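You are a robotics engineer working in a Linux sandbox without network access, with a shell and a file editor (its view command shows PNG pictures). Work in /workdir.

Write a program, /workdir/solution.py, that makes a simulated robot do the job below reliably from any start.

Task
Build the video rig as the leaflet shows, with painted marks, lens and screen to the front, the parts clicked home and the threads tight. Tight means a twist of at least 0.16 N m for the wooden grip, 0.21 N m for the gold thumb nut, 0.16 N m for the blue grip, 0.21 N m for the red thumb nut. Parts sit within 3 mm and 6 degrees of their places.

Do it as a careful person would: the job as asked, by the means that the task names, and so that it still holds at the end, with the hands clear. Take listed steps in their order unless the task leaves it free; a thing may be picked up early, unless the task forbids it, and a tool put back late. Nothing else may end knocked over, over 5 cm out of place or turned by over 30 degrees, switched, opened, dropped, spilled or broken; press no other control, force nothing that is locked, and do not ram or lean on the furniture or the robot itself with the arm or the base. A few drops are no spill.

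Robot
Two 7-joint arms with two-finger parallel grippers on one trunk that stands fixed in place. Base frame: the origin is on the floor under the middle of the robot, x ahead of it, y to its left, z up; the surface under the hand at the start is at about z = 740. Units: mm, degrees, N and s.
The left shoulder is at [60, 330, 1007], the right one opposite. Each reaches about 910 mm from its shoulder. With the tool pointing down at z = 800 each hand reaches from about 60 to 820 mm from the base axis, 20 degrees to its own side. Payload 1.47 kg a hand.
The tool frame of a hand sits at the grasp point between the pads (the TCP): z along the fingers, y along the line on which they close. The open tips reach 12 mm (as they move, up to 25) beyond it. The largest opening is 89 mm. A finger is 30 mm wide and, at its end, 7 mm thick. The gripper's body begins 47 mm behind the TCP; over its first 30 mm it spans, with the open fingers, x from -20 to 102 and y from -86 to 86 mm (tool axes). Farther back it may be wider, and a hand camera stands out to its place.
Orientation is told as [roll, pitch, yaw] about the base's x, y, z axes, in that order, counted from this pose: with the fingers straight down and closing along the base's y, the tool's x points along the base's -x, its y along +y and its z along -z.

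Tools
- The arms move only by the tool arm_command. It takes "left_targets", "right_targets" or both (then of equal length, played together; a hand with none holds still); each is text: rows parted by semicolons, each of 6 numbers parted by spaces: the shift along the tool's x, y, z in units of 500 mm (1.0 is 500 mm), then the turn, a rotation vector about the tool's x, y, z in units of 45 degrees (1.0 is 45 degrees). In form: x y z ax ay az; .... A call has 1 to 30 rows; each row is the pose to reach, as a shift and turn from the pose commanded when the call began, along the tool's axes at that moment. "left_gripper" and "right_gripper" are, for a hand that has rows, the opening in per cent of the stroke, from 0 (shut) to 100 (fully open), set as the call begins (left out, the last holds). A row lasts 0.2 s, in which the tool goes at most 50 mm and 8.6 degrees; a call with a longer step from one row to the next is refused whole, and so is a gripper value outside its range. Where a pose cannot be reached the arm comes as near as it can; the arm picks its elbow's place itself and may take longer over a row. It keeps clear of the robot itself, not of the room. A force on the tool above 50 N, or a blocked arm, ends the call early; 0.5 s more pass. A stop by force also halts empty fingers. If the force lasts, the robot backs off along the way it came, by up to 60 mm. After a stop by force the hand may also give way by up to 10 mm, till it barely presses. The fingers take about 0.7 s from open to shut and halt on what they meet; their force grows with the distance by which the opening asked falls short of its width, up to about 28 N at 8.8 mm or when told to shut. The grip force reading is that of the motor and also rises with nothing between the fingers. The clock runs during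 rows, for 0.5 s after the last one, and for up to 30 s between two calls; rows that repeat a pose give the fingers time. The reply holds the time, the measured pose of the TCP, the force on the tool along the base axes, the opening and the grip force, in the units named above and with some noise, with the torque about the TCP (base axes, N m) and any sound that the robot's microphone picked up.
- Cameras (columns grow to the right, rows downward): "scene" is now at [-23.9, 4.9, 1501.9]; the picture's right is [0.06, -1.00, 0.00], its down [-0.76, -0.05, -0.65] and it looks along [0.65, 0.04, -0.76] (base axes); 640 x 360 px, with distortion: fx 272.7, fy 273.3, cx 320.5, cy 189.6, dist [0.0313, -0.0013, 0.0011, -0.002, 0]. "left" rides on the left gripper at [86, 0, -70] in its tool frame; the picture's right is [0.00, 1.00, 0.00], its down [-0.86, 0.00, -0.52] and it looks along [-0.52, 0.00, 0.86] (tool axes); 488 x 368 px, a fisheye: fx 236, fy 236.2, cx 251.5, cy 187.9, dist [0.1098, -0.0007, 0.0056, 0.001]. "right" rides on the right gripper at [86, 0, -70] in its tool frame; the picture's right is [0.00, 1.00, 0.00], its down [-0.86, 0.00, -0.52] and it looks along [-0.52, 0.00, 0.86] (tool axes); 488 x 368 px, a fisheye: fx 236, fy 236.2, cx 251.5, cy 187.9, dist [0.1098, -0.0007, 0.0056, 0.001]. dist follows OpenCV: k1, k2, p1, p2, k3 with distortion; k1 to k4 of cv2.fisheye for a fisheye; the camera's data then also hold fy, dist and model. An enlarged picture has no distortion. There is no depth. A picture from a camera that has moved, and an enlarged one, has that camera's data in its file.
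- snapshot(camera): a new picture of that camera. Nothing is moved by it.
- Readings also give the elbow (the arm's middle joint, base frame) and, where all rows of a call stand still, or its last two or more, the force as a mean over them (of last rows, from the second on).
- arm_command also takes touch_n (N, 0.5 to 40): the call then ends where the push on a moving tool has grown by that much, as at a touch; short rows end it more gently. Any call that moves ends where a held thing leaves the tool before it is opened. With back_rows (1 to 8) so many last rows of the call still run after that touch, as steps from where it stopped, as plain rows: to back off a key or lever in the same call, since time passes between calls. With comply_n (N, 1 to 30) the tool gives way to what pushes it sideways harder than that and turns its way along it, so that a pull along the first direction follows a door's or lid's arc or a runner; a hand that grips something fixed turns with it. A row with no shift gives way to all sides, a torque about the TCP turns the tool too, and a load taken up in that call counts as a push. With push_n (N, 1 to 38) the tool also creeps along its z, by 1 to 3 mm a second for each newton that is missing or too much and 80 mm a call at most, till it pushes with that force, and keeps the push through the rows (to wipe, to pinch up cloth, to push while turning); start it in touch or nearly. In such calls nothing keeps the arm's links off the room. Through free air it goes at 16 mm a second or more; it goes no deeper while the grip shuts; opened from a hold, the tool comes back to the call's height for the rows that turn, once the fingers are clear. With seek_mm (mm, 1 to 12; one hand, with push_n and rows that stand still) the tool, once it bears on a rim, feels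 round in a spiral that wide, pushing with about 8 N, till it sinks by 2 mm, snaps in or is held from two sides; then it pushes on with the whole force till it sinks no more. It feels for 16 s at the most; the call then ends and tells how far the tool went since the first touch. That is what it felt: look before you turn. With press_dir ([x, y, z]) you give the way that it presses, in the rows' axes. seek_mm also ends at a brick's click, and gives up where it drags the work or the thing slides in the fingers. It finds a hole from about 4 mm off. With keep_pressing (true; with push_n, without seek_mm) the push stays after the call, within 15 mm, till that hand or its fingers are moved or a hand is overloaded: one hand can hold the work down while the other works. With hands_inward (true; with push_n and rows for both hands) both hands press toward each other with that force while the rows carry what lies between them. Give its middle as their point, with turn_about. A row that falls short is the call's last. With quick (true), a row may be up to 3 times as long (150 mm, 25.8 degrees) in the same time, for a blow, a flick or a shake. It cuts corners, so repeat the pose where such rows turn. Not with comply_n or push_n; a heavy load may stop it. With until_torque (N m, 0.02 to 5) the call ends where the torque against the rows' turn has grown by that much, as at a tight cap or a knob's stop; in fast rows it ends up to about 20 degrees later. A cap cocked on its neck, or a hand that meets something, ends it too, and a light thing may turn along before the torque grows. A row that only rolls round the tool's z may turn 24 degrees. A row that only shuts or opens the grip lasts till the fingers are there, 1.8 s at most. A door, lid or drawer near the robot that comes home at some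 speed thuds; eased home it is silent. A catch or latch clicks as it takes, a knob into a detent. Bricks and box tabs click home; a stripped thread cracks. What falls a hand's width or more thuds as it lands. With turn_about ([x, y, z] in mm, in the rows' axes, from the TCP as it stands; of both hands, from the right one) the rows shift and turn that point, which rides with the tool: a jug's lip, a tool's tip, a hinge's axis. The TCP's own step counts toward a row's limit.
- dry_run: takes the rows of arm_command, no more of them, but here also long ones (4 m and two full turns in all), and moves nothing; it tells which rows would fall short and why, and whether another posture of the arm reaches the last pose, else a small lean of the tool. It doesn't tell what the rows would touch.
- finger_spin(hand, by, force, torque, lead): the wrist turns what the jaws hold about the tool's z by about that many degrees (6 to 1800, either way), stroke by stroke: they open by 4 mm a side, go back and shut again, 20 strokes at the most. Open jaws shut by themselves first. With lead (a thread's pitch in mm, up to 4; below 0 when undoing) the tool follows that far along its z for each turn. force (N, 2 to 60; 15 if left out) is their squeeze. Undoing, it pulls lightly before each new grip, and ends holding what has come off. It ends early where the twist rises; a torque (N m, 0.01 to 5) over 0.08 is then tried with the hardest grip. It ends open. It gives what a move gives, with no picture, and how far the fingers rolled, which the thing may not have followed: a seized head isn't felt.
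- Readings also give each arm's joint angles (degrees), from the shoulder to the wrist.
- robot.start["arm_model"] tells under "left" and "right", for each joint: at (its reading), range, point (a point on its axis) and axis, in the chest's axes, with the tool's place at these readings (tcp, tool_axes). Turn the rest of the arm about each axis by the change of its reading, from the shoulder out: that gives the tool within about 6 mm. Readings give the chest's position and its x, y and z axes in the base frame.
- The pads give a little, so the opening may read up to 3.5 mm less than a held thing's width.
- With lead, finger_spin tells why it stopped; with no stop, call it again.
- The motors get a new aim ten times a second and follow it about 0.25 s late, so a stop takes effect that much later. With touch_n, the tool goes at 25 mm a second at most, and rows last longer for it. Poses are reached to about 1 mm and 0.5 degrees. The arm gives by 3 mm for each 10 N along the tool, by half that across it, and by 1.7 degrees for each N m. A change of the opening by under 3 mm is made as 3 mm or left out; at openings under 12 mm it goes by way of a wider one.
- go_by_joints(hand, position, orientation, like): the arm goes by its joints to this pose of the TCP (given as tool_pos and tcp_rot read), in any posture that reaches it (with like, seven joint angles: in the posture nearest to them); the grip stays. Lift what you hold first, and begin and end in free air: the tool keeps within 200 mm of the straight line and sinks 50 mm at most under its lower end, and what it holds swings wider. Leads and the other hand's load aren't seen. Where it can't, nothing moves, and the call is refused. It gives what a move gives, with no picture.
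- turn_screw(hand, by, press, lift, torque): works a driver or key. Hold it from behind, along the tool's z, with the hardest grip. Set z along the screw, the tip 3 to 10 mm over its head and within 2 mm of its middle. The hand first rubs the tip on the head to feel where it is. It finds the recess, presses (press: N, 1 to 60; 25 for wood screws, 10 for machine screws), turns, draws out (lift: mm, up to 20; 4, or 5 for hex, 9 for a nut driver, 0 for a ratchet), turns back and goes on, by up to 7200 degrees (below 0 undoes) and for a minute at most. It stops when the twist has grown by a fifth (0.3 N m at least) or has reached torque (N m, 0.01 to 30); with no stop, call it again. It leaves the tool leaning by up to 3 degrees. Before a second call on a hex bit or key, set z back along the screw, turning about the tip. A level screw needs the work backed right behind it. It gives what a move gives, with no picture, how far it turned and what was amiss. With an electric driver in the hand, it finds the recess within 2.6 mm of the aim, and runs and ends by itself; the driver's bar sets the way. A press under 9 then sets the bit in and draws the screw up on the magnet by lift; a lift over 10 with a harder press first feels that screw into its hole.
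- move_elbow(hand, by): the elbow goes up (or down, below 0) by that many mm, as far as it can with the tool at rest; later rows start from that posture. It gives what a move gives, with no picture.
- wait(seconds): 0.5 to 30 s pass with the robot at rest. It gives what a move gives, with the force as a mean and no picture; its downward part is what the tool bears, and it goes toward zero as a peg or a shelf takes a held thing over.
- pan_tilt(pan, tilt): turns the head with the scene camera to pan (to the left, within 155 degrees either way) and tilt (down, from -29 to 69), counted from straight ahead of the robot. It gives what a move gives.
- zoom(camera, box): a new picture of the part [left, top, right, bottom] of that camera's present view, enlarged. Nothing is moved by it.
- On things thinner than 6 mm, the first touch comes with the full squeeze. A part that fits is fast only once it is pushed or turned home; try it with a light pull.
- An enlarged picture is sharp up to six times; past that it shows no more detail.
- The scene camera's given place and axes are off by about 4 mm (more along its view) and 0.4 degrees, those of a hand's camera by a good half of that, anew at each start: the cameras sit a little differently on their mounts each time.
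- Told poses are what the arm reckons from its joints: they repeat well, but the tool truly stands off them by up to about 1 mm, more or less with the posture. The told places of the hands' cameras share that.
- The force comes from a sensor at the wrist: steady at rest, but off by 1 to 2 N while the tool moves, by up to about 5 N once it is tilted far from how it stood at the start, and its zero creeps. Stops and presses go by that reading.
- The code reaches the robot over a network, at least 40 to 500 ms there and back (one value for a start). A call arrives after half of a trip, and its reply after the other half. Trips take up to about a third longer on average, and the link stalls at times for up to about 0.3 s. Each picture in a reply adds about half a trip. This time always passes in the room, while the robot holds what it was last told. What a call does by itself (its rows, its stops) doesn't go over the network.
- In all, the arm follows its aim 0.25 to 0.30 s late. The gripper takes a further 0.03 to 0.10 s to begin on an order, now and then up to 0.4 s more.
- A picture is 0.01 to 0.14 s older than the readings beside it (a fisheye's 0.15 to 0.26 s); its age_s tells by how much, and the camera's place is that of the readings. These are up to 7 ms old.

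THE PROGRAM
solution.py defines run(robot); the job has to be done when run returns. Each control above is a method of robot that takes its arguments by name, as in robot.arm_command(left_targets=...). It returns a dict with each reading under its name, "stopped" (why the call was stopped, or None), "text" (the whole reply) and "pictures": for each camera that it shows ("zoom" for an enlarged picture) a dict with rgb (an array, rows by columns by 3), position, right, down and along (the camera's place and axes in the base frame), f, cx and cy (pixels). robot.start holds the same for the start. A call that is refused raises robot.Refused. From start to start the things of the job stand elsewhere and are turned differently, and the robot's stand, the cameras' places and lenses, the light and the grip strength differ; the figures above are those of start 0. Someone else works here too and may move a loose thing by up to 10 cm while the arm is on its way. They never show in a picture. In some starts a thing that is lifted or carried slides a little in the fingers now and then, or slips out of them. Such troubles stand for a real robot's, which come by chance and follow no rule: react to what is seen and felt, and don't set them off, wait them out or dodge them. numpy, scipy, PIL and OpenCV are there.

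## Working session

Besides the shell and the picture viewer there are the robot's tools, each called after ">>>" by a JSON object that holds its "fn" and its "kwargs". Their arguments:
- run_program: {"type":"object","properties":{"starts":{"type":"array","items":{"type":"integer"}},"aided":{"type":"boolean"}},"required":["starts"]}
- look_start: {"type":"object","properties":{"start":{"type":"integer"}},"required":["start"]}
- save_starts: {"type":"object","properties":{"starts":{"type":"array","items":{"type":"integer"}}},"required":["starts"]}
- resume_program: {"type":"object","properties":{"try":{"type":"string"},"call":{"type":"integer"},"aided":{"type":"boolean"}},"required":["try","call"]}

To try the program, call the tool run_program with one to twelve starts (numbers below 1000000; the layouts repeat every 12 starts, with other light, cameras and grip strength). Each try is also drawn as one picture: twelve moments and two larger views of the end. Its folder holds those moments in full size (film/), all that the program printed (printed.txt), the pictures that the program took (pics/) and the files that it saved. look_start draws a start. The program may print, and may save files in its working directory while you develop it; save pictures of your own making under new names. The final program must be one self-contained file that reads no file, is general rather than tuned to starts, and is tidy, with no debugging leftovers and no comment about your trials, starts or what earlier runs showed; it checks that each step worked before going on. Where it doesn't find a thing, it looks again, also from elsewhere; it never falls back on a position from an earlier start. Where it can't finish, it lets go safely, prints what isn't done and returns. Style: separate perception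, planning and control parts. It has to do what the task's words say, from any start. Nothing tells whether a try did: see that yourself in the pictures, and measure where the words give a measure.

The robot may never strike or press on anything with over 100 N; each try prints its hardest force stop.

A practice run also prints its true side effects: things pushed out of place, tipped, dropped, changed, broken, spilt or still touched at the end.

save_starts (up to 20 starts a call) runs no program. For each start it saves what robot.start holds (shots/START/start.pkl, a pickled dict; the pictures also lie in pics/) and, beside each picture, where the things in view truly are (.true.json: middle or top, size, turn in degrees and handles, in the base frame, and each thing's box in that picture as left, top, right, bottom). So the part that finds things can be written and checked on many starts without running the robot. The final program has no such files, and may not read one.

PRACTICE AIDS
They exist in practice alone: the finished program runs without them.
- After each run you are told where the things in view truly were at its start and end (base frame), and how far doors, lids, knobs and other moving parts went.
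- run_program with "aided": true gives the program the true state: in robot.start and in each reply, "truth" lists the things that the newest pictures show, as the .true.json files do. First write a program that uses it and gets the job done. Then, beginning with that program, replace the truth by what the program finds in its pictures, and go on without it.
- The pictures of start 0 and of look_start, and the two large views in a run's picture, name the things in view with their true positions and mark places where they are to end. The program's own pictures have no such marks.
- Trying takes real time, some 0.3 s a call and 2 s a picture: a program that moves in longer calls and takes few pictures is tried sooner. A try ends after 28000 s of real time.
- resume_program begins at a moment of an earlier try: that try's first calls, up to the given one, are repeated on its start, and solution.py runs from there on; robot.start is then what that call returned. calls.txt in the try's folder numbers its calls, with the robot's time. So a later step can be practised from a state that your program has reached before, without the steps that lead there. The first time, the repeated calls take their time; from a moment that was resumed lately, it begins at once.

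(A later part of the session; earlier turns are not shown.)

>>> {"fn": "run_program", "kwargs": {"starts": [12,13,14,15,16,17,18,19,20,21,22,23], "aided": true}}

```text
start 12: the program ran to its end; ended at 92 s after 56 calls; force stops 0; side effects: none; picture: runs/012_start12/film.png
truly, at the start (base frame, mm): rig base plate middle [695.0, 30.0, 760.0], turned -90.0 degrees; yellow filter middle [780.0, 380.0, 794.0], turned -90.0 degrees; purple filter middle [780.0, 270.0, 794.0], turned -90.0 degrees; lens hood middle [486.0, 397.0, 786.0], turned 67.0 degrees; top bar middle [525.0, 30.0, 759.0], turned -90.0 degrees; white diffuser middle [780.0, -345.0, 779.0], turned -90.0 degrees; release plate middle [600.0, 200.0, 758.0], turned -90.0 degrees; white camera middle [670.0, 255.0, 791.0], turned -90.0 degrees; orange battery middle [601.0, 404.0, 755.0], turned 99.0 degrees; memory card middle [540.0, 280.0, 764.0], turned -90.0 degrees; bubble level middle [404.0, 264.0, 751.0], turned 101.0 degrees; filter holder middle [717.0, 389.0, 774.0], turned -86.0 degrees; wooden grip middle [780.0, -140.0, 821.0], turned -90.0 degrees; gold thumb nut middle [634.0, -222.0, 755.0], turned 169.0 degrees; blue grip middle [705.0, -140.0, 821.0], turned -90.0 degrees; red thumb nut middle [421.0, -131.0, 747.0], turned -100.0 degrees
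truly, at the end (base frame, mm): rig base plate middle [695.0, 30.0, 760.0], turned -90.0 degrees; yellow filter middle [780.0, 380.0, 794.0], turned -90.0 degrees; purple filter middle [780.0, 270.0, 794.0], turned -90.0 degrees; lens hood middle [486.0, 397.0, 786.0], turned 67.0 degrees; top bar middle [525.0, 30.0, 759.0], turned -90.0 degrees; white diffuser middle [780.0, -345.0, 779.0], turned -90.0 degrees; release plate middle [600.0, 200.0, 758.0], turned -90.0 degrees; white camera middle [670.0, 255.0, 791.0], turned -90.0 degrees; orange battery middle [601.0, 404.0, 755.0], turned 99.0 degrees; memory card middle [540.0, 280.0, 764.0], turned -90.0 degrees; bubble level middle [404.0, 264.0, 751.0], turned 101.0 degrees; filter holder middle [717.0, 389.0, 774.0], turned -86.0 degrees; wooden grip middle [780.0, -140.0, 821.0], turned -90.0 degrees; gold thumb nut middle [634.0, -222.0, 755.0], turned 169.0 degrees; blue grip middle [705.0, -140.0, 821.0], turned -90.0 degrees; red thumb nut middle [421.0, -131.0, 747.0], turned -100.0 degrees
left [-49.2, -20.1, -1.1, 121.8, -0.2, 78.2, 0.1] [-50.  10.   0. 100.   0.  70.  -0.] 3.7
right [-49.0, -19.9, -1.1, 121.6, -0.6, 78.3, 0.2] [-50.  10.   0. 100.   0.  70.  -0.] 7.7
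left [5.9, -25.2, 0.3, 122.9, -0.7, 72.5, 6.3] [  6.  10.   0. 100.   0.  70.   6.] 16.4
left [33.9, -9.9, -27.4, 119.7, -11.5, 40.1, 12.5] [  4.  10.   0. 100.   0.  70.   5.] 19.5
left [30.3, 33.6, 0.3, 59.9, -4.9, 81.1, -99.7] [  29.   10.    0.  100.    0.   70. -102.] 24.2
left [59.1, 32.2, -22.6, 72.0, -16.6, 72.1, 20.4] [ 34.  10.   0. 100.   0.  70.  12.] 32.6
left [-2.2, 17.7, 15.4, 93.4, 23.1, 57.7, 45.8] [ 19.  10.   0. 100.   0.  70.  60.] 39.0
left [56.8, 28.1, -16.1, 77.8, -24.5, 72.3, 144.0] [ 35.  10.   0. 100.   0.  70. 131.] 46.3
left [-49.3, -20.1, -1.1, 121.9, -0.3, 78.1, -0.2] [-50.  10.   0. 100.   0.  70.  -0.] 54.5
right [6.2, -25.3, 0.4, 122.9, -1.0, 72.5, 6.7] [  6.  10.   0. 100.   0.  70.   6.] 56.7
right [33.0, -10.0, -26.4, 120.0, -11.7, 39.7, 12.8] [  4.  10.   0. 100.   0.  70.   5.] 59.7
right [32.4, 32.5, -5.4, 63.1, 4.6, 75.2, 108.6] [ 29.  10.   0. 100.   0.  70. 111.] 63.9
right [52.2, 25.6, -6.4, 82.0, -29.2, 62.9, 23.6] [ 38.  10.   0. 100.   0.  70.   8.] 70.8
right [0.9, 35.8, 22.0, 66.3, 15.7, 73.1, -86.0] [ 24.  10.   0. 100.   0.  70. -79.] 78.3
right [43.7, 33.1, 0.8, 65.7, -21.5, 75.9, -120.3] [  37.   10.    0.  100.    0.   70. -131.] 84.6
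right [-48.9, -20.0, -1.4, 121.7, -0.4, 78.2, -0.1] [-50.  10.   0. 100.   0.  70.  -0.] 92.2

start 13: the program ran to its end; ended at 78 s after 56 calls; force stops 0; side effects: none; picture: runs/012_start13/film.png
truly, at the start (base frame, mm): rig base plate middle [695.0, 30.0, 760.0], turned -90.0 degrees; yellow filter middle [780.0, 380.0, 794.0], turned -90.0 degrees; purple filter middle [780.0, 270.0, 794.0], turned -90.0 degrees; lens hood middle [469.0, 364.0, 774.0], turned 67.0 degrees; top bar middle [501.0, 25.0, 759.0], turned 81.0 degrees; white diffuser middle [780.0, -345.0, 779.0], turned -90.0 degrees; release plate middle [600.0, 200.0, 758.0], turned -90.0 degrees; white camera middle [696.0, 268.0, 791.0], turned -90.0 degrees; orange battery middle [508.0, 329.0, 755.0], turned -174.0 degrees; memory card middle [540.0, 280.0, 764.0], turned -90.0 degrees; bubble level middle [597.0, 297.0, 759.0], turned -39.0 degrees; filter holder middle [646.0, 395.0, 774.0], turned -77.0 degrees; wooden grip middle [734.0, -169.0, 763.0], turned 93.0 degrees; gold thumb nut middle [633.0, -221.0, 755.0], turned 176.0 degrees; blue grip middle [708.0, -111.0, 763.0], turned 95.0 degrees; red thumb nut middle [489.0, -258.0, 752.0], turned -10.0 degrees
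truly, at the end (base frame, mm): rig base plate middle [695.0, 30.0, 760.0], turned -90.0 degrees; yellow filter middle [780.0, 380.0, 794.0], turned -90.0 degrees; purple filter middle [780.0, 270.0, 794.0], turned -90.0 degrees; lens hood middle [469.0, 364.0, 774.0], turned 67.0 degrees; top bar middle [501.0, 25.0, 759.0], turned 81.0 degrees; white diffuser middle [780.0, -345.0, 779.0], turned -90.0 degrees; release plate middle [600.0, 200.0, 758.0], turned -90.0 degrees; white camera middle [696.0, 268.0, 791.0], turned -90.0 degrees; orange battery middle [508.0, 329.0, 755.0], turned -174.0 degrees; memory card middle [540.0, 280.0, 764.0], turned -90.0 degrees; bubble level middle [597.0, 297.0, 759.0], turned -39.0 degrees; filter holder middle [646.0, 395.0, 774.0], turned -77.0 degrees; wooden grip middle [734.0, -169.0, 763.0], turned 93.0 degrees; gold thumb nut middle [633.0, -221.0, 755.0], turned 176.0 degrees; blue grip middle [708.0, -111.0, 763.0], turned 95.0 degrees; red thumb nut middle [489.0, -258.0, 752.0], turned -10.0 degrees
left [-48.6, -20.0, -1.7, 121.6, -0.3, 78.3, -0.3] [-50.  10.   0. 100.   0.  70.  -0.] 3.9
right [-48.7, -19.9, -1.6, 121.7, -0.3, 78.2, -0.2] [-50.  10.   0. 100.   0.  70.  -0.] 7.5
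left [5.8, -25.3, 0.5, 122.8, -0.9, 72.6, 6.5] [  6.  10.   0. 100.   0.  70.   6.] 13.0
left [33.0, -10.1, -26.6, 120.1, -11.3, 39.6, 12.6] [  4.  10.   0. 100.   0.  70.   5.] 15.7
left [30.0, 34.2, 0.8, 58.9, -5.2, 81.9, -99.7] [  29.   10.    0.  100.    0.   70. -102.] 19.5
left [58.7, 32.1, -22.1, 72.0, -16.9, 72.2, 20.8] [ 34.  10.   0. 100.   0.  70.  12.] 26.2
left [-2.1, 17.4, 15.2, 93.8, 23.5, 57.3, 45.6] [ 19.  10.   0. 100.   0.  70.  60.] 31.4
left [56.7, 28.1, -15.7, 77.9, -25.0, 72.3, 144.5] [ 35.  10.   0. 100.   0.  70. 131.] 37.4
left [-49.0, -19.9, -1.2, 121.6, -0.3, 78.2, 0.2] [-50.  10.   0. 100.   0.  70.  -0.] 45.2
right [5.8, -25.5, 0.4, 123.1, -0.8, 72.2, 6.2] [  6.  10.   0. 100.   0.  70.   6.] 47.9
right [34.0, -10.1, -27.4, 119.9, -12.0, 39.9, 13.0] [  4.  10.   0. 100.   0.  70.   5.] 49.9
right [29.6, 32.1, -1.0, 63.5, 1.8, 74.9, 110.0] [ 29.  10.   0. 100.   0.  70. 111.] 53.2
right [51.4, 25.4, -5.3, 82.2, -29.9, 62.8, 24.2] [ 38.  10.   0. 100.   0.  70.   8.] 59.9
right [0.3, 35.5, 22.7, 66.9, 15.5, 72.6, -86.2] [ 24.  10.   0. 100.   0.  70. -79.] 66.0
right [43.7, 33.0, 0.6, 65.8, -21.3, 75.8, -120.3] [  37.   10.    0.  100.    0.   70. -131.] 71.1
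right [-49.0, -19.9, -1.3, 121.5, -0.3, 78.5, 0.0] [-50.  10.   0. 100.   0.  70.  -0.] 77.6

start 14: the program ran to its end; ended at 70 s after 56 calls; force stops 0; side effects: none; picture: runs/012_start14/film.png
truly, at the start (base frame, mm): rig base plate middle [695.0, 30.0, 760.0], turned -90.0 degrees; yellow filter middle [780.0, 380.0, 794.0], turned -90.0 degrees; purple filter middle [780.0, 270.0, 794.0], turned -90.0 degrees; lens hood middle [532.0, 395.0, 791.0], turned -90.0 degrees; top bar middle [410.0, 44.0, 751.0], turned 86.0 degrees; white diffuser middle [780.0, -345.0, 779.0], turned -90.0 degrees; release plate middle [733.0, 358.0, 758.0], turned 66.0 degrees; white camera middle [632.0, 259.0, 791.0], turned 167.0 degrees; orange battery middle [387.0, 413.0, 747.0], turned 102.0 degrees; memory card middle [540.0, 280.0, 764.0], turned -90.0 degrees; bubble level middle [618.0, 406.0, 759.0], turned -96.0 degrees; filter holder middle [698.0, 458.0, 773.0], turned 4.0 degrees; wooden grip middle [746.0, -133.0, 821.0], turned 52.0 degrees; gold thumb nut middle [640.0, -262.0, 755.0], turned 29.0 degrees; blue grip middle [694.0, -120.0, 763.0], turned 111.0 degrees; red thumb nut middle [603.0, -150.0, 755.0], turned -70.0 degrees
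truly, at the end (base frame, mm): rig base plate middle [695.0, 30.0, 760.0], turned -90.0 degrees; yellow filter middle [780.0, 380.0, 794.0], turned -90.0 degrees; purple filter middle [780.0, 270.0, 794.0], turned -90.0 degrees; lens hood middle [532.0, 395.0, 791.0], turned -90.0 degrees; top bar middle [410.0, 44.0, 751.0], turned 86.0 degrees; white diffuser middle [780.0, -345.0, 779.0], turned -90.0 degrees; release plate middle [733.0, 358.0, 758.0], turned 66.0 degrees; white camera middle [632.0, 259.0, 791.0], turned 167.0 degrees; orange battery middle [387.0, 413.0, 747.0], turned 102.0 degrees; memory card middle [540.0, 280.0, 764.0], turned -90.0 degrees; bubble level middle [618.0, 406.0, 759.0], turned -96.0 degrees; filter holder middle [698.0, 458.0, 773.0], turned 4.0 degrees; wooden grip middle [746.0, -133.0, 821.0], turned 52.0 degrees; gold thumb nut middle [640.0, -262.0, 755.0], turned 29.0 degrees; blue grip middle [694.0, -120.0, 763.0], turned 111.0 degrees; red thumb nut middle [603.0, -150.0, 755.0], turned -70.0 degrees
left [-48.9, -19.8, -1.3, 121.4, -0.4, 78.6, 0.0] [-50.  10.   0. 100.   0.  70.  -0.] 3.7
right [-49.3, -19.9, -1.0, 121.6, -0.2, 78.4, 0.1] [-50.  10.   0. 100.   0.  70.  -0.] 7.2
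left [5.9, -25.2, 0.5, 122.7, -1.0, 72.7, 6.7] [  6.  10.   0. 100.   0.  70.   6.] 11.2
left [33.2, -10.0, -26.6, 119.9, -11.3, 40.0, 12.5] [  4.  10.   0. 100.   0.  70.   5.] 12.8
left [30.3, 34.3, 0.2, 58.6, -4.7, 81.9, -99.7] [  29.   10.    0.  100.    0.   70. -102.] 16.2
left [59.0, 31.8, -22.5, 72.6, -16.7, 71.6, 20.4] [ 34.  10.   0. 100.   0.  70.  12.] 22.4
left [-2.1, 17.5, 15.3, 93.7, 23.3, 57.4, 45.8] [ 19.  10.   0. 100.   0.  70.  60.] 27.5
left [57.0, 28.0, -16.2, 78.2, -24.5, 72.0, 144.3] [ 35.  10.   0. 100.   0.  70. 131.] 33.2
left [-49.0, -20.0, -1.2, 121.6, -0.4, 78.4, 0.2] [-50.  10.   0. 100.   0.  70.  -0.] 39.7
right [5.8, -25.5, 0.3, 123.1, -0.8, 72.2, 6.5] [  6.  10.   0. 100.   0.  70.   6.] 42.4
right [30.2, -10.0, -23.8, 120.3, -11.1, 39.3, 12.4] [  4.  10.   0. 100.   0.  70.   5.] 44.9
right [31.8, 32.5, -4.5, 63.1, 3.8, 75.2, 109.0] [ 29.  10.   0. 100.   0.  70. 111.] 48.0
right [50.6, 25.5, -4.4, 82.1, -30.2, 63.0, 24.0] [ 38.  10.   0. 100.   0.  70.   8.] 53.4
right [-0.1, 35.9, 23.5, 66.3, 14.8, 73.1, -85.6] [ 24.  10.   0. 100.   0.  70. -79.] 59.3
right [44.0, 33.0, 0.1, 65.7, -21.2, 75.8, -120.5] [  37.   10.    0.  100.    0.   70. -131.] 63.9
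right [-49.3, -20.0, -1.0, 121.7, -0.2, 78.3, -0.3] [-50.  10.   0. 100.   0.  70.  -0.] 70.0

start 15: the program ran to its end; ended at 98 s after 56 calls; force stops 0; side effects: none; picture: runs/012_start15/film.png
truly, at the start (base frame, mm): rig base plate middle [695.0, 80.0, 760.0], turned -90.0 degrees; yellow filter middle [780.0, 430.0, 794.0], turned -90.0 degrees; purple filter middle [780.0, 320.0, 794.0], turned -90.0 degrees; lens hood middle [602.0, 467.0, 788.0], turned 114.0 degrees; top bar middle [464.0, 128.0, 756.0], turned 98.0 degrees; white diffuser middle [780.0, -295.0, 779.0], turned -90.0 degrees; release plate middle [600.0, 250.0, 758.0], turned -90.0 degrees; white camera middle [670.0, 305.0, 791.0], turned -90.0 degrees; orange battery middle [567.0, 378.0, 755.0], turned 6.0 degrees; memory card middle [540.0, 330.0, 764.0], turned -90.0 degrees; bubble level middle [395.0, 341.0, 751.0], turned -158.0 degrees; filter holder middle [690.0, 445.0, 787.0], turned -90.0 degrees; wooden grip middle [780.0, -90.0, 821.0], turned -90.0 degrees; gold thumb nut middle [635.0, -85.0, 755.0], turned -90.0 degrees; blue grip middle [705.0, -90.0, 821.0], turned -90.0 degrees; red thumb nut middle [521.0, -133.0, 755.0], turned 23.0 degrees
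truly, at the end (base frame, mm): rig base plate middle [695.0, 80.0, 760.0], turned -90.0 degrees; yellow filter middle [780.0, 430.0, 794.0], turned -90.0 degrees; purple filter middle [780.0, 320.0, 794.0], turned -90.0 degrees; lens hood middle [602.0, 467.0, 788.0], turned 114.0 degrees; top bar middle [464.0, 128.0, 756.0], turned 98.0 degrees; white diffuser middle [780.0, -295.0, 779.0], turned -90.0 degrees; release plate middle [600.0, 250.0, 758.0], turned -90.0 degrees; white camera middle [670.0, 305.0, 791.0], turned -90.0 degrees; orange battery middle [567.0, 378.0, 755.0], turned 6.0 degrees; memory card middle [540.0, 330.0, 764.0], turned -90.0 degrees; bubble level middle [395.0, 341.0, 751.0], turned -158.0 degrees; filter holder middle [690.0, 445.0, 787.0], turned -90.0 degrees; wooden grip middle [780.0, -90.0, 821.0], turned -90.0 degrees; gold thumb nut middle [635.0, -85.0, 755.0], turned -90.0 degrees; blue grip middle [705.0, -90.0, 821.0], turned -90.0 degrees; red thumb nut middle [521.0, -133.0, 755.0], turned 23.0 degrees
left [-49.3, -20.0, -1.0, 121.6, -0.3, 78.3, 0.2] [-50.  10.   0. 100.   0.  70.  -0.] 4.0
right [-48.9, -19.9, -1.5, 121.6, -0.2, 78.3, -0.2] [-50.  10.   0. 100.   0.  70.  -0.] 8.0
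left [6.0, -25.3, 0.6, 122.9, -1.3, 72.3, 6.8] [  6.  10.   0. 100.   0.  70.   6.] 16.4
left [31.8, -10.0, -25.3, 120.2, -11.3, 39.4, 12.4] [  4.  10.   0. 100.   0.  70.   5.] 19.6
left [-17.5, 10.4, 22.6, 106.6, 36.2, 54.7, -128.6] [  14.   10.    0.  100.    0.   70. -105.] 25.1
left [62.9, 38.9, -32.6, 65.8, -11.2, 78.7, -16.3] [ 32.  10.   0. 100.   0.  70. -22.] 32.8
left [3.0, 7.9, 9.6, 105.2, 20.2, 49.6, 15.2] [ 17.  10.   0. 100.   0.  70.  29.] 39.7
left [21.7, 28.3, -3.8, 67.8, 5.7, 79.8, 137.8] [ 21.  10.   0. 100.   0.  70. 141.] 47.5
left [-49.4, -19.9, -0.8, 121.7, -0.3, 78.3, -0.2] [-50.  10.   0. 100.   0.  70.  -0.] 55.7
right [6.0, -25.4, 0.3, 122.9, -1.0, 72.4, 6.4] [  6.  10.   0. 100.   0.  70.   6.] 58.8
right [34.2, -10.2, -27.6, 120.1, -11.8, 39.6, 12.8] [  4.  10.   0. 100.   0.  70.   5.] 62.7
right [10.7, 37.4, 18.8, 61.4, 8.1, 73.4, 131.9] [ 28.  10.   0. 100.   0.  70. 136.] 67.8
right [68.3, 36.3, -31.3, 69.0, -8.1, 66.3, 77.6] [ 40.  10.   0. 100.   0.  70.  73.] 74.5
right [15.9, 21.5, 11.4, 87.7, 16.4, 51.5, -30.9] [ 30.  10.   0. 100.   0.  70. -21.] 82.8
right [27.8, 33.8, 8.5, 62.3, -1.6, 72.0, -117.6] [  34.   10.    0.  100.    0.   70. -118.] 90.0
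right [-48.6, -19.9, -1.6, 121.5, -0.4, 78.6, 0.0] [-50.  10.   0. 100.   0.  70.  -0.] 98.2

start 16: the program ran to its end; ended at 92 s after 56 calls; force stops 0; side effects: none; picture: runs/012_start16/film.png
truly, at the start (base frame, mm): rig base plate middle [695.0, -20.0, 760.0], turned -90.0 degrees; yellow filter middle [780.0, 330.0, 794.0], turned -90.0 degrees; purple filter middle [780.0, 220.0, 794.0], turned -90.0 degrees; lens hood middle [353.0, 284.0, 760.0], turned -28.0 degrees; top bar middle [525.0, -20.0, 759.0], turned -90.0 degrees; white diffuser middle [780.0, -395.0, 779.0], turned -90.0 degrees; release plate middle [600.0, 150.0, 758.0], turned -90.0 degrees; white camera middle [670.0, 205.0, 791.0], turned -90.0 degrees; orange battery middle [390.0, 215.0, 747.0], turned -133.0 degrees; memory card middle [540.0, 230.0, 764.0], turned -90.0 degrees; bubble level middle [626.0, 333.0, 759.0], turned 46.0 degrees; filter holder middle [719.0, 319.0, 774.0], turned -112.0 degrees; wooden grip middle [692.0, -233.0, 763.0], turned -160.0 degrees; gold thumb nut middle [629.0, -447.0, 752.0], turned -39.0 degrees; blue grip middle [764.0, -206.0, 763.0], turned 75.0 degrees; red thumb nut middle [502.0, -266.0, 755.0], turned -112.0 degrees
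truly, at the end (base frame, mm): rig base plate middle [695.0, -20.0, 760.0], turned -90.0 degrees; yellow filter middle [780.0, 330.0, 794.0], turned -90.0 degrees; purple filter middle [780.0, 220.0, 794.0], turned -90.0 degrees; lens hood middle [353.0, 284.0, 760.0], turned -28.0 degrees; top bar middle [525.0, -20.0, 759.0], turned -90.0 degrees; white diffuser middle [780.0, -395.0, 779.0], turned -90.0 degrees; release plate middle [600.0, 150.0, 758.0], turned -90.0 degrees; white camera middle [670.0, 205.0, 791.0], turned -90.0 degrees; orange battery middle [390.0, 215.0, 747.0], turned -133.0 degrees; memory card middle [540.0, 230.0, 764.0], turned -90.0 degrees; bubble level middle [626.0, 333.0, 759.0], turned 46.0 degrees; filter holder middle [719.0, 319.0, 774.0], turned -112.0 degrees; wooden grip middle [692.0, -233.0, 763.0], turned -160.0 degrees; gold thumb nut middle [629.0, -447.0, 752.0], turned -39.0 degrees; blue grip middle [764.0, -206.0, 763.0], turned 75.0 degrees; red thumb nut middle [502.0, -266.0, 755.0], turned -112.0 degrees
left [-48.1, -20.1, -1.9, 121.7, -0.7, 78.2, 0.2] [-50.  10.   0. 100.   0.  70.  -0.] 3.9
right [-49.0, -19.9, -1.2, 121.6, -0.4, 78.4, 0.2] [-50.  10.   0. 100.   0.  70.  -0.] 7.8
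left [5.9, -25.2, 0.4, 122.7, -0.9, 72.7, 6.7] [  6.  10.   0. 100.   0.  70.   6.] 16.1
left [32.2, -10.2, -25.8, 120.2, -11.1, 39.4, 12.1] [  4.  10.   0. 100.   0.  70.   5.] 19.8
left [43.3, 30.9, 0.3, 69.2, -21.5, 74.3, -120.4] [  37.   10.    0.  100.    0.   70. -131.] 24.9
left [-0.9, 34.9, 23.0, 67.8, 15.5, 72.8, -87.0] [ 23.  10.   0. 100.   0.  70. -79.] 30.9
left [60.5, 43.4, -25.4, 54.6, -11.0, 79.8, 19.5] [ 38.  10.   0. 100.   0.  70.  15.] 38.1
left [28.2, 30.9, 0.2, 65.3, 1.1, 74.4, 109.5] [ 29.  10.   0. 100.   0.  70. 110.] 45.0
left [-48.9, -19.8, -1.1, 121.5, -0.5, 78.5, 0.3] [-50.  10.   0. 100.   0.  70.  -0.] 53.2
right [6.1, -25.4, 0.4, 123.0, -0.9, 72.2, 6.6] [  6.  10.   0. 100.   0.  70.   6.] 55.5
right [33.3, -10.1, -26.8, 120.2, -11.9, 39.5, 12.9] [  4.  10.   0. 100.   0.  70.   5.] 58.3
right [57.5, 29.7, -16.4, 75.6, -23.9, 73.0, 144.3] [ 35.  10.   0. 100.   0.  70. 131.] 63.3
right [-2.0, 18.1, 16.3, 93.1, 22.7, 57.1, 47.0] [ 19.  10.   0. 100.   0.  70.  61.] 70.3
right [58.4, 33.9, -21.4, 69.2, -16.7, 73.4, 20.9] [ 35.  10.   0. 100.   0.  70.  12.] 76.6
right [30.8, 36.1, 0.9, 55.7, -5.3, 83.3, -98.8] [  30.   10.    0.  100.    0.   70. -101.] 84.3
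right [-48.9, -20.0, -1.2, 121.7, -0.5, 78.3, 0.0] [-50.  10.   0. 100.   0.  70.  -0.] 91.5

start 17: the program ran to its end; ended at 84 s after 56 calls; force stops 0; side effects: none; picture: runs/012_start17/film.png
truly, at the start (base frame, mm): rig base plate middle [695.0, 30.0, 760.0], turned -90.0 degrees; yellow filter middle [780.0, 380.0, 794.0], turned -90.0 degrees; purple filter middle [780.0, 270.0, 794.0], turned -90.0 degrees; lens hood middle [505.0, 399.0, 785.0], turned 90.0 degrees; top bar middle [525.0, 30.0, 759.0], turned -90.0 degrees; white diffuser middle [780.0, -345.0, 779.0], turned -90.0 degrees; release plate middle [600.0, 200.0, 758.0], turned -90.0 degrees; white camera middle [670.0, 255.0, 791.0], turned -90.0 degrees; orange battery middle [581.0, 318.0, 755.0], turned -120.0 degrees; memory card middle [540.0, 280.0, 764.0], turned -90.0 degrees; bubble level middle [450.0, 386.0, 751.0], turned -38.0 degrees; filter holder middle [694.0, 374.0, 774.0], turned 48.0 degrees; wooden grip middle [780.0, -140.0, 821.0], turned -90.0 degrees; gold thumb nut middle [644.0, -231.0, 755.0], turned -167.0 degrees; blue grip middle [705.0, -140.0, 821.0], turned -90.0 degrees; red thumb nut middle [507.0, -230.0, 755.0], turned -83.0 degrees
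truly, at the end (base frame, mm): rig base plate middle [695.0, 30.0, 760.0], turned -90.0 degrees; yellow filter middle [780.0, 380.0, 794.0], turned -90.0 degrees; purple filter middle [780.0, 270.0, 794.0], turned -90.0 degrees; lens hood middle [505.0, 399.0, 785.0], turned 90.0 degrees; top bar middle [525.0, 30.0, 759.0], turned -90.0 degrees; white diffuser middle [780.0, -345.0, 779.0], turned -90.0 degrees; release plate middle [600.0, 200.0, 758.0], turned -90.0 degrees; white camera middle [670.0, 255.0, 791.0], turned -90.0 degrees; orange battery middle [581.0, 318.0, 755.0], turned -120.0 degrees; memory card middle [540.0, 280.0, 764.0], turned -90.0 degrees; bubble level middle [450.0, 386.0, 751.0], turned -38.0 degrees; filter holder middle [694.0, 374.0, 774.0], turned 48.0 degrees; wooden grip middle [780.0, -140.0, 821.0], turned -90.0 degrees; gold thumb nut middle [644.0, -231.0, 755.0], turned -167.0 degrees; blue grip middle [705.0, -140.0, 821.0], turned -90.0 degrees; red thumb nut middle [507.0, -230.0, 755.0], turned -83.0 degrees
left [-48.9, -19.8, -1.4, 121.5, -0.4, 78.4, 0.1] [-50.  10.   0. 100.   0.  70.  -0.] 3.9
right [-48.9, -20.2, -1.3, 121.9, -0.4, 78.1, 0.2] [-50.  10.   0. 100.   0.  70.  -0.] 7.5
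left [5.7, -25.4, 0.6, 123.0, -1.0, 72.4, 6.8] [  6.  10.   0. 100.   0.  70.   6.] 14.3
left [33.8, -10.0, -27.3, 119.8, -11.8, 39.9, 12.7] [  4.  10.   0. 100.   0.  70.   5.] 16.6
left [30.5, 33.9, -0.2, 59.3, -4.4, 81.5, -99.9] [  29.   10.    0.  100.    0.   70. -102.] 20.9
left [59.3, 31.9, -22.9, 72.4, -16.6, 71.7, 20.5] [ 34.  10.   0. 100.   0.  70.  12.] 28.8
left [-2.6, 18.0, 16.0, 93.1, 23.0, 57.9, 45.9] [ 19.  10.   0. 100.   0.  70.  60.] 34.5
left [55.6, 27.7, -14.2, 78.3, -25.7, 72.1, 144.9] [ 35.  10.   0. 100.   0.  70. 131.] 41.0
left [-49.3, -20.0, -1.0, 121.6, -0.1, 78.5, -0.1] [-50.  10.   0. 100.   0.  70.  -0.] 48.4
right [6.0, -25.2, 0.4, 122.8, -1.0, 72.6, 6.6] [  6.  10.   0. 100.   0.  70.   6.] 51.2
right [29.1, -9.6, -22.9, 119.9, -9.9, 39.8, 11.5] [  4.  10.   0. 100.   0.  70.   5.] 53.5
right [29.5, 32.1, -0.8, 63.6, 1.8, 74.8, 109.7] [ 29.  10.   0. 100.   0.  70. 111.] 57.3
right [51.4, 25.6, -5.4, 81.8, -29.6, 63.3, 24.0] [ 38.  10.   0. 100.   0.  70.   8.] 64.3
right [0.5, 35.6, 22.5, 66.6, 15.4, 72.8, -85.9] [ 24.  10.   0. 100.   0.  70. -79.] 71.0
right [44.2, 33.0, 0.0, 65.7, -21.2, 75.9, -120.2] [  37.   10.    0.  100.    0.   70. -131.] 76.9
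right [-49.0, -19.9, -1.3, 121.6, -0.3, 78.4, 0.1] [-50.  10.   0. 100.   0.  70.  -0.] 84.0

start 18: the program ran to its end; ended at 79 s after 56 calls; force stops 0; side effects: none; picture: runs/012_start18/film.png
truly, at the start (base frame, mm): rig base plate middle [695.0, 30.0, 760.0], turned -90.0 degrees; yellow filter middle [780.0, 380.0, 794.0], turned -90.0 degrees; purple filter middle [780.0, 270.0, 794.0], turned -90.0 degrees; lens hood middle [362.0, 296.0, 760.0], turned -63.0 degrees; top bar middle [435.0, 91.0, 756.0], turned 66.0 degrees; white diffuser middle [780.0, -345.0, 779.0], turned -90.0 degrees; release plate middle [600.0, 200.0, 758.0], turned -90.0 degrees; white camera middle [670.0, 255.0, 791.0], turned -90.0 degrees; orange battery middle [628.0, 422.0, 755.0], turned -63.0 degrees; memory card middle [540.0, 280.0, 764.0], turned -90.0 degrees; bubble level middle [601.0, 327.0, 759.0], turned -106.0 degrees; filter holder middle [698.0, 417.0, 774.0], turned 13.0 degrees; wooden grip middle [780.0, -140.0, 821.0], turned -90.0 degrees; gold thumb nut middle [635.0, -135.0, 755.0], turned -90.0 degrees; blue grip middle [705.0, -140.0, 821.0], turned -90.0 degrees; red thumb nut middle [502.0, -210.0, 755.0], turned 146.0 degrees
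truly, at the end (base frame, mm): rig base plate middle [695.0, 30.0, 760.0], turned -90.0 degrees; yellow filter middle [780.0, 380.0, 794.0], turned -90.0 degrees; purple filter middle [780.0, 270.0, 794.0], turned -90.0 degrees; lens hood middle [362.0, 296.0, 760.0], turned -63.0 degrees; top bar middle [435.0, 91.0, 756.0], turned 66.0 degrees; white diffuser middle [780.0, -345.0, 779.0], turned -90.0 degrees; release plate middle [600.0, 200.0, 758.0], turned -90.0 degrees; white camera middle [670.0, 255.0, 791.0], turned -90.0 degrees; orange battery middle [628.0, 422.0, 755.0], turned -63.0 degrees; memory card middle [540.0, 280.0, 764.0], turned -90.0 degrees; bubble level middle [601.0, 327.0, 759.0], turned -106.0 degrees; filter holder middle [698.0, 417.0, 774.0], turned 13.0 degrees; wooden grip middle [780.0, -140.0, 821.0], turned -90.0 degrees; gold thumb nut middle [635.0, -135.0, 755.0], turned -90.0 degrees; blue grip middle [705.0, -140.0, 821.0], turned -90.0 degrees; red thumb nut middle [502.0, -210.0, 755.0], turned 146.0 degrees
left [-49.5, -20.0, -1.0, 121.6, 0.0, 78.4, -0.3] [-50.  10.   0. 100.   0.  70.  -0.] 3.6
right [-49.2, -20.0, -1.0, 121.7, -0.4, 78.3, 0.0] [-50.  10.   0. 100.   0.  70.  -0.] 7.2
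left [5.7, -25.0, 0.6, 122.6, -1.0, 72.7, 6.6] [  6.  10.   0. 100.   0.  70.   6.] 13.0
left [31.2, -9.9, -24.9, 119.9, -10.8, 39.7, 12.0] [  4.  10.   0. 100.   0.  70.   5.] 15.1
left [29.9, 34.1, 1.1, 59.0, -5.3, 81.7, -99.7] [  29.   10.    0.  100.    0.   70. -102.] 18.9
left [58.5, 32.1, -21.7, 71.9, -17.2, 72.3, 21.0] [ 34.  10.   0. 100.   0.  70.  12.] 26.2
left [-2.5, 17.8, 15.9, 93.2, 23.0, 57.9, 46.0] [ 19.  10.   0. 100.   0.  70.  60.] 31.6
left [57.0, 28.0, -16.3, 78.0, -24.3, 72.2, 144.3] [ 35.  10.   0. 100.   0.  70. 131.] 37.8
left [-49.2, -20.0, -1.1, 121.6, -0.3, 78.4, -0.1] [-50.  10.   0. 100.   0.  70.  -0.] 44.8
right [5.9, -25.4, 0.3, 123.0, -1.0, 72.4, 6.4] [  6.  10.   0. 100.   0.  70.   6.] 47.6
right [32.8, -9.8, -26.4, 119.8, -10.9, 39.9, 12.0] [  4.  10.   0. 100.   0.  70.   5.] 49.7
right [29.2, 32.1, -0.4, 63.6, 1.6, 74.8, 110.2] [ 29.  10.   0. 100.   0.  70. 111.] 53.3
right [52.0, 25.5, -6.2, 82.0, -29.0, 62.8, 23.5] [ 38.  10.   0. 100.   0.  70.   8.] 60.1
right [0.1, 35.9, 23.0, 66.4, 15.5, 73.0, -86.2] [ 24.  10.   0. 100.   0.  70. -79.] 66.6
right [43.9, 32.9, 0.5, 65.9, -21.5, 75.7, -120.2] [  37.   10.    0.  100.    0.   70. -131.] 71.8
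right [-49.0, -20.0, -1.2, 121.7, -0.4, 78.2, 0.2] [-50.  10.   0. 100.   0.  70.  -0.] 78.6

start 19: the program ran to its end; ended at 80 s after 56 calls; force stops 0; side effects: none; picture: runs/012_start19/film.png
truly, at the start (base frame, mm): rig base plate middle [695.0, 30.0, 760.0], turned -90.0 degrees; yellow filter middle [780.0, 380.0, 794.0], turned -90.0 degrees; purple filter middle [780.0, 270.0, 794.0], turned -90.0 degrees; lens hood middle [438.0, 340.0, 760.0], turned 74.0 degrees; top bar middle [490.0, 92.0, 758.0], turned 93.0 degrees; white diffuser middle [780.0, -345.0, 779.0], turned -90.0 degrees; release plate middle [600.0, 200.0, 758.0], turned -90.0 degrees; white camera middle [670.0, 255.0, 791.0], turned -90.0 degrees; orange battery middle [581.0, 315.0, 755.0], turned 66.0 degrees; memory card middle [540.0, 280.0, 764.0], turned -90.0 degrees; bubble level middle [427.0, 281.0, 751.0], turned -28.0 degrees; filter holder middle [683.0, 363.0, 774.0], turned -88.0 degrees; wooden grip middle [797.0, -155.0, 763.0], turned -36.0 degrees; gold thumb nut middle [635.0, -135.0, 755.0], turned -90.0 degrees; blue grip middle [723.0, -148.0, 763.0], turned 126.0 degrees; red thumb nut middle [575.0, -135.0, 755.0], turned -90.0 degrees
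truly, at the end (base frame, mm): rig base plate middle [695.0, 30.0, 760.0], turned -90.0 degrees; yellow filter middle [780.0, 380.0, 794.0], turned -90.0 degrees; purple filter middle [780.0, 270.0, 794.0], turned -90.0 degrees; lens hood middle [438.0, 340.0, 760.0], turned 74.0 degrees; top bar middle [490.0, 92.0, 758.0], turned 93.0 degrees; white diffuser middle [780.0, -345.0, 779.0], turned -90.0 degrees; release plate middle [600.0, 200.0, 758.0], turned -90.0 degrees; white camera middle [670.0, 255.0, 791.0], turned -90.0 degrees; orange battery middle [581.0, 315.0, 755.0], turned 66.0 degrees; memory card middle [540.0, 280.0, 764.0], turned -90.0 degrees; bubble level middle [427.0, 281.0, 751.0], turned -28.0 degrees; filter holder middle [683.0, 363.0, 774.0], turned -88.0 degrees; wooden grip middle [797.0, -155.0, 763.0], turned -36.0 degrees; gold thumb nut middle [635.0, -135.0, 755.0], turned -90.0 degrees; blue grip middle [723.0, -148.0, 763.0], turned 126.0 degrees; red thumb nut middle [575.0, -135.0, 755.0], turned -90.0 degrees
left [-49.1, -20.2, -1.2, 121.8, -0.3, 78.2, -0.3] [-50.  10.   0. 100.   0.  70.  -0.] 3.6
right [-49.0, -19.9, -1.2, 121.7, -0.3, 78.3, -0.2] [-50.  10.   0. 100.   0.  70.  -0.] 7.3
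left [5.6, -25.2, 0.7, 122.7, -0.9, 72.7, 6.5] [  6.  10.   0. 100.   0.  70.   6.] 13.8
left [32.1, -10.1, -25.8, 120.2, -11.0, 39.3, 12.2] [  4.  10.   0. 100.   0.  70.   5.] 16.2
left [30.1, 34.2, 0.7, 58.7, -5.0, 81.9, -99.6] [  29.   10.    0.  100.    0.   70. -102.] 21.1
left [58.5, 31.9, -21.7, 72.3, -17.2, 72.0, 20.8] [ 34.  10.   0. 100.   0.  70.  12.] 27.9
left [-2.2, 17.8, 15.5, 93.2, 23.0, 57.8, 45.7] [ 19.  10.   0. 100.   0.  70.  60.] 33.5
left [56.2, 27.9, -15.0, 78.0, -25.1, 72.2, 144.7] [ 35.  10.   0. 100.   0.  70. 131.] 40.0
left [-49.2, -19.9, -1.1, 121.6, -0.2, 78.3, -0.3] [-50.  10.   0. 100.   0.  70.  -0.] 47.3
right [6.1, -25.5, 0.4, 123.1, -1.0, 72.2, 6.6] [  6.  10.   0. 100.   0.  70.   6.] 49.5
right [32.5, -10.0, -25.9, 120.1, -11.2, 39.6, 12.6] [  4.  10.   0. 100.   0.  70.   5.] 51.8
right [31.5, 32.2, -3.8, 63.4, 3.4, 75.0, 109.4] [ 29.  10.   0. 100.   0.  70. 111.] 55.5
right [52.0, 25.6, -6.2, 82.2, -29.3, 62.7, 23.6] [ 38.  10.   0. 100.   0.  70.   8.] 61.6
right [0.6, 35.6, 22.2, 66.5, 15.8, 73.0, -86.2] [ 24.  10.   0. 100.   0.  70. -79.] 68.2
right [43.5, 32.9, 0.7, 66.0, -21.2, 75.6, -120.3] [  37.   10.    0.  100.    0.   70. -131.] 73.5
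right [-48.8, -19.8, -1.4, 121.4, -0.4, 78.6, 0.1] [-50.  10.   0. 100.   0.  70.  -0.] 80.3

start 20: the program ran to its end; ended at 82 s after 56 calls; force stops 0; side effects: none; picture: runs/012_start20/film.png
truly, at the start (base frame, mm): rig base plate middle [695.0, 30.0, 760.0], turned -90.0 degrees; yellow filter middle [780.0, 380.0, 794.0], turned -90.0 degrees; purple filter middle [780.0, 270.0, 794.0], turned -90.0 degrees; lens hood middle [600.0, 404.0, 788.0], turned -114.0 degrees; top bar middle [472.0, 66.0, 758.0], turned -70.0 degrees; white diffuser middle [780.0, -345.0, 779.0], turned -90.0 degrees; release plate middle [600.0, 200.0, 758.0], turned -90.0 degrees; white camera middle [715.0, 252.0, 791.0], turned -90.0 degrees; orange battery middle [486.0, 425.0, 753.0], turned 106.0 degrees; memory card middle [540.0, 280.0, 764.0], turned -90.0 degrees; bubble level middle [426.0, 352.0, 751.0], turned 108.0 degrees; filter holder middle [677.0, 451.0, 772.0], turned -81.0 degrees; wooden grip middle [710.0, -191.0, 763.0], turned -101.0 degrees; gold thumb nut middle [646.0, -399.0, 749.0], turned 126.0 degrees; blue grip middle [767.0, -160.0, 763.0], turned -123.0 degrees; red thumb nut middle [549.0, -337.0, 755.0], turned 77.0 degrees
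truly, at the end (base frame, mm): rig base plate middle [695.0, 30.0, 760.0], turned -90.0 degrees; yellow filter middle [780.0, 380.0, 794.0], turned -90.0 degrees; purple filter middle [780.0, 270.0, 794.0], turned -90.0 degrees; lens hood middle [600.0, 404.0, 788.0], turned -114.0 degrees; top bar middle [472.0, 66.0, 758.0], turned -70.0 degrees; white diffuser middle [780.0, -345.0, 779.0], turned -90.0 degrees; release plate middle [600.0, 200.0, 758.0], turned -90.0 degrees; white camera middle [715.0, 252.0, 791.0], turned -90.0 degrees; orange battery middle [486.0, 425.0, 753.0], turned 106.0 degrees; memory card middle [540.0, 280.0, 764.0], turned -90.0 degrees; bubble level middle [426.0, 352.0, 751.0], turned 108.0 degrees; filter holder middle [677.0, 451.0, 772.0], turned -81.0 degrees; wooden grip middle [710.0, -191.0, 763.0], turned -101.0 degrees; gold thumb nut middle [646.0, -399.0, 749.0], turned 126.0 degrees; blue grip middle [767.0, -160.0, 763.0], turned -123.0 degrees; red thumb nut middle [549.0, -337.0, 755.0], turned 77.0 degrees
left [-49.3, -19.9, -0.9, 121.7, -0.6, 78.3, 0.1] [-50.  10.   0. 100.   0.  70.  -0.] 3.9
right [-49.4, -19.9, -0.9, 121.6, -0.3, 78.3, 0.2] [-50.  10.   0. 100.   0.  70.  -0.] 7.5
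left [5.8, -25.1, 0.5, 122.6, -0.7, 72.8, 6.3] [  6.  10.   0. 100.   0.  70.   6.] 13.7
left [34.4, -10.0, -27.8, 119.8, -11.7, 39.8, 12.9] [  4.  10.   0. 100.   0.  70.   5.] 16.0
left [30.7, 34.3, -0.2, 58.8, -4.7, 81.7, -99.7] [  29.   10.    0.  100.    0.   70. -102.] 20.1
left [59.3, 32.2, -22.8, 72.2, -16.7, 72.0, 20.5] [ 34.  10.   0. 100.   0.  70.  12.] 27.0
left [-2.2, 17.5, 15.5, 93.7, 23.0, 57.4, 45.8] [ 19.  10.   0. 100.   0.  70.  60.] 32.7
left [55.8, 27.9, -14.7, 78.0, -25.2, 72.2, 144.9] [ 35.  10.   0. 100.   0.  70. 131.] 39.2
left [-48.7, -19.9, -1.4, 121.5, -0.4, 78.5, 0.2] [-50.  10.   0. 100.   0.  70.  -0.] 46.4
right [6.0, -25.3, 0.4, 122.9, -1.0, 72.5, 6.6] [  6.  10.   0. 100.   0.  70.   6.] 49.2
right [30.9, -9.6, -24.6, 119.6, -10.4, 40.1, 11.7] [  4.  10.   0. 100.   0.  70.   5.] 51.6
right [32.0, 32.3, -4.7, 63.3, 3.9, 75.1, 108.9] [ 29.  10.   0. 100.   0.  70. 111.] 55.4
right [51.0, 25.3, -5.0, 82.4, -29.8, 62.7, 24.1] [ 38.  10.   0. 100.   0.  70.   8.] 62.3
right [0.2, 35.6, 22.8, 66.8, 15.6, 72.6, -86.1] [ 24.  10.   0. 100.   0.  70. -79.] 68.8
right [43.9, 33.1, 0.5, 65.5, -21.4, 76.0, -120.3] [  37.   10.    0.  100.    0.   70. -131.] 74.3
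right [-49.1, -19.9, -1.2, 121.6, -0.3, 78.4, -0.1] [-50.  10.   0. 100.   0.  70.  -0.] 81.4

start 21: the program ran to its end; ended at 95 s after 56 calls; force stops 0; side effects: none; picture: runs/012_start21/film.png
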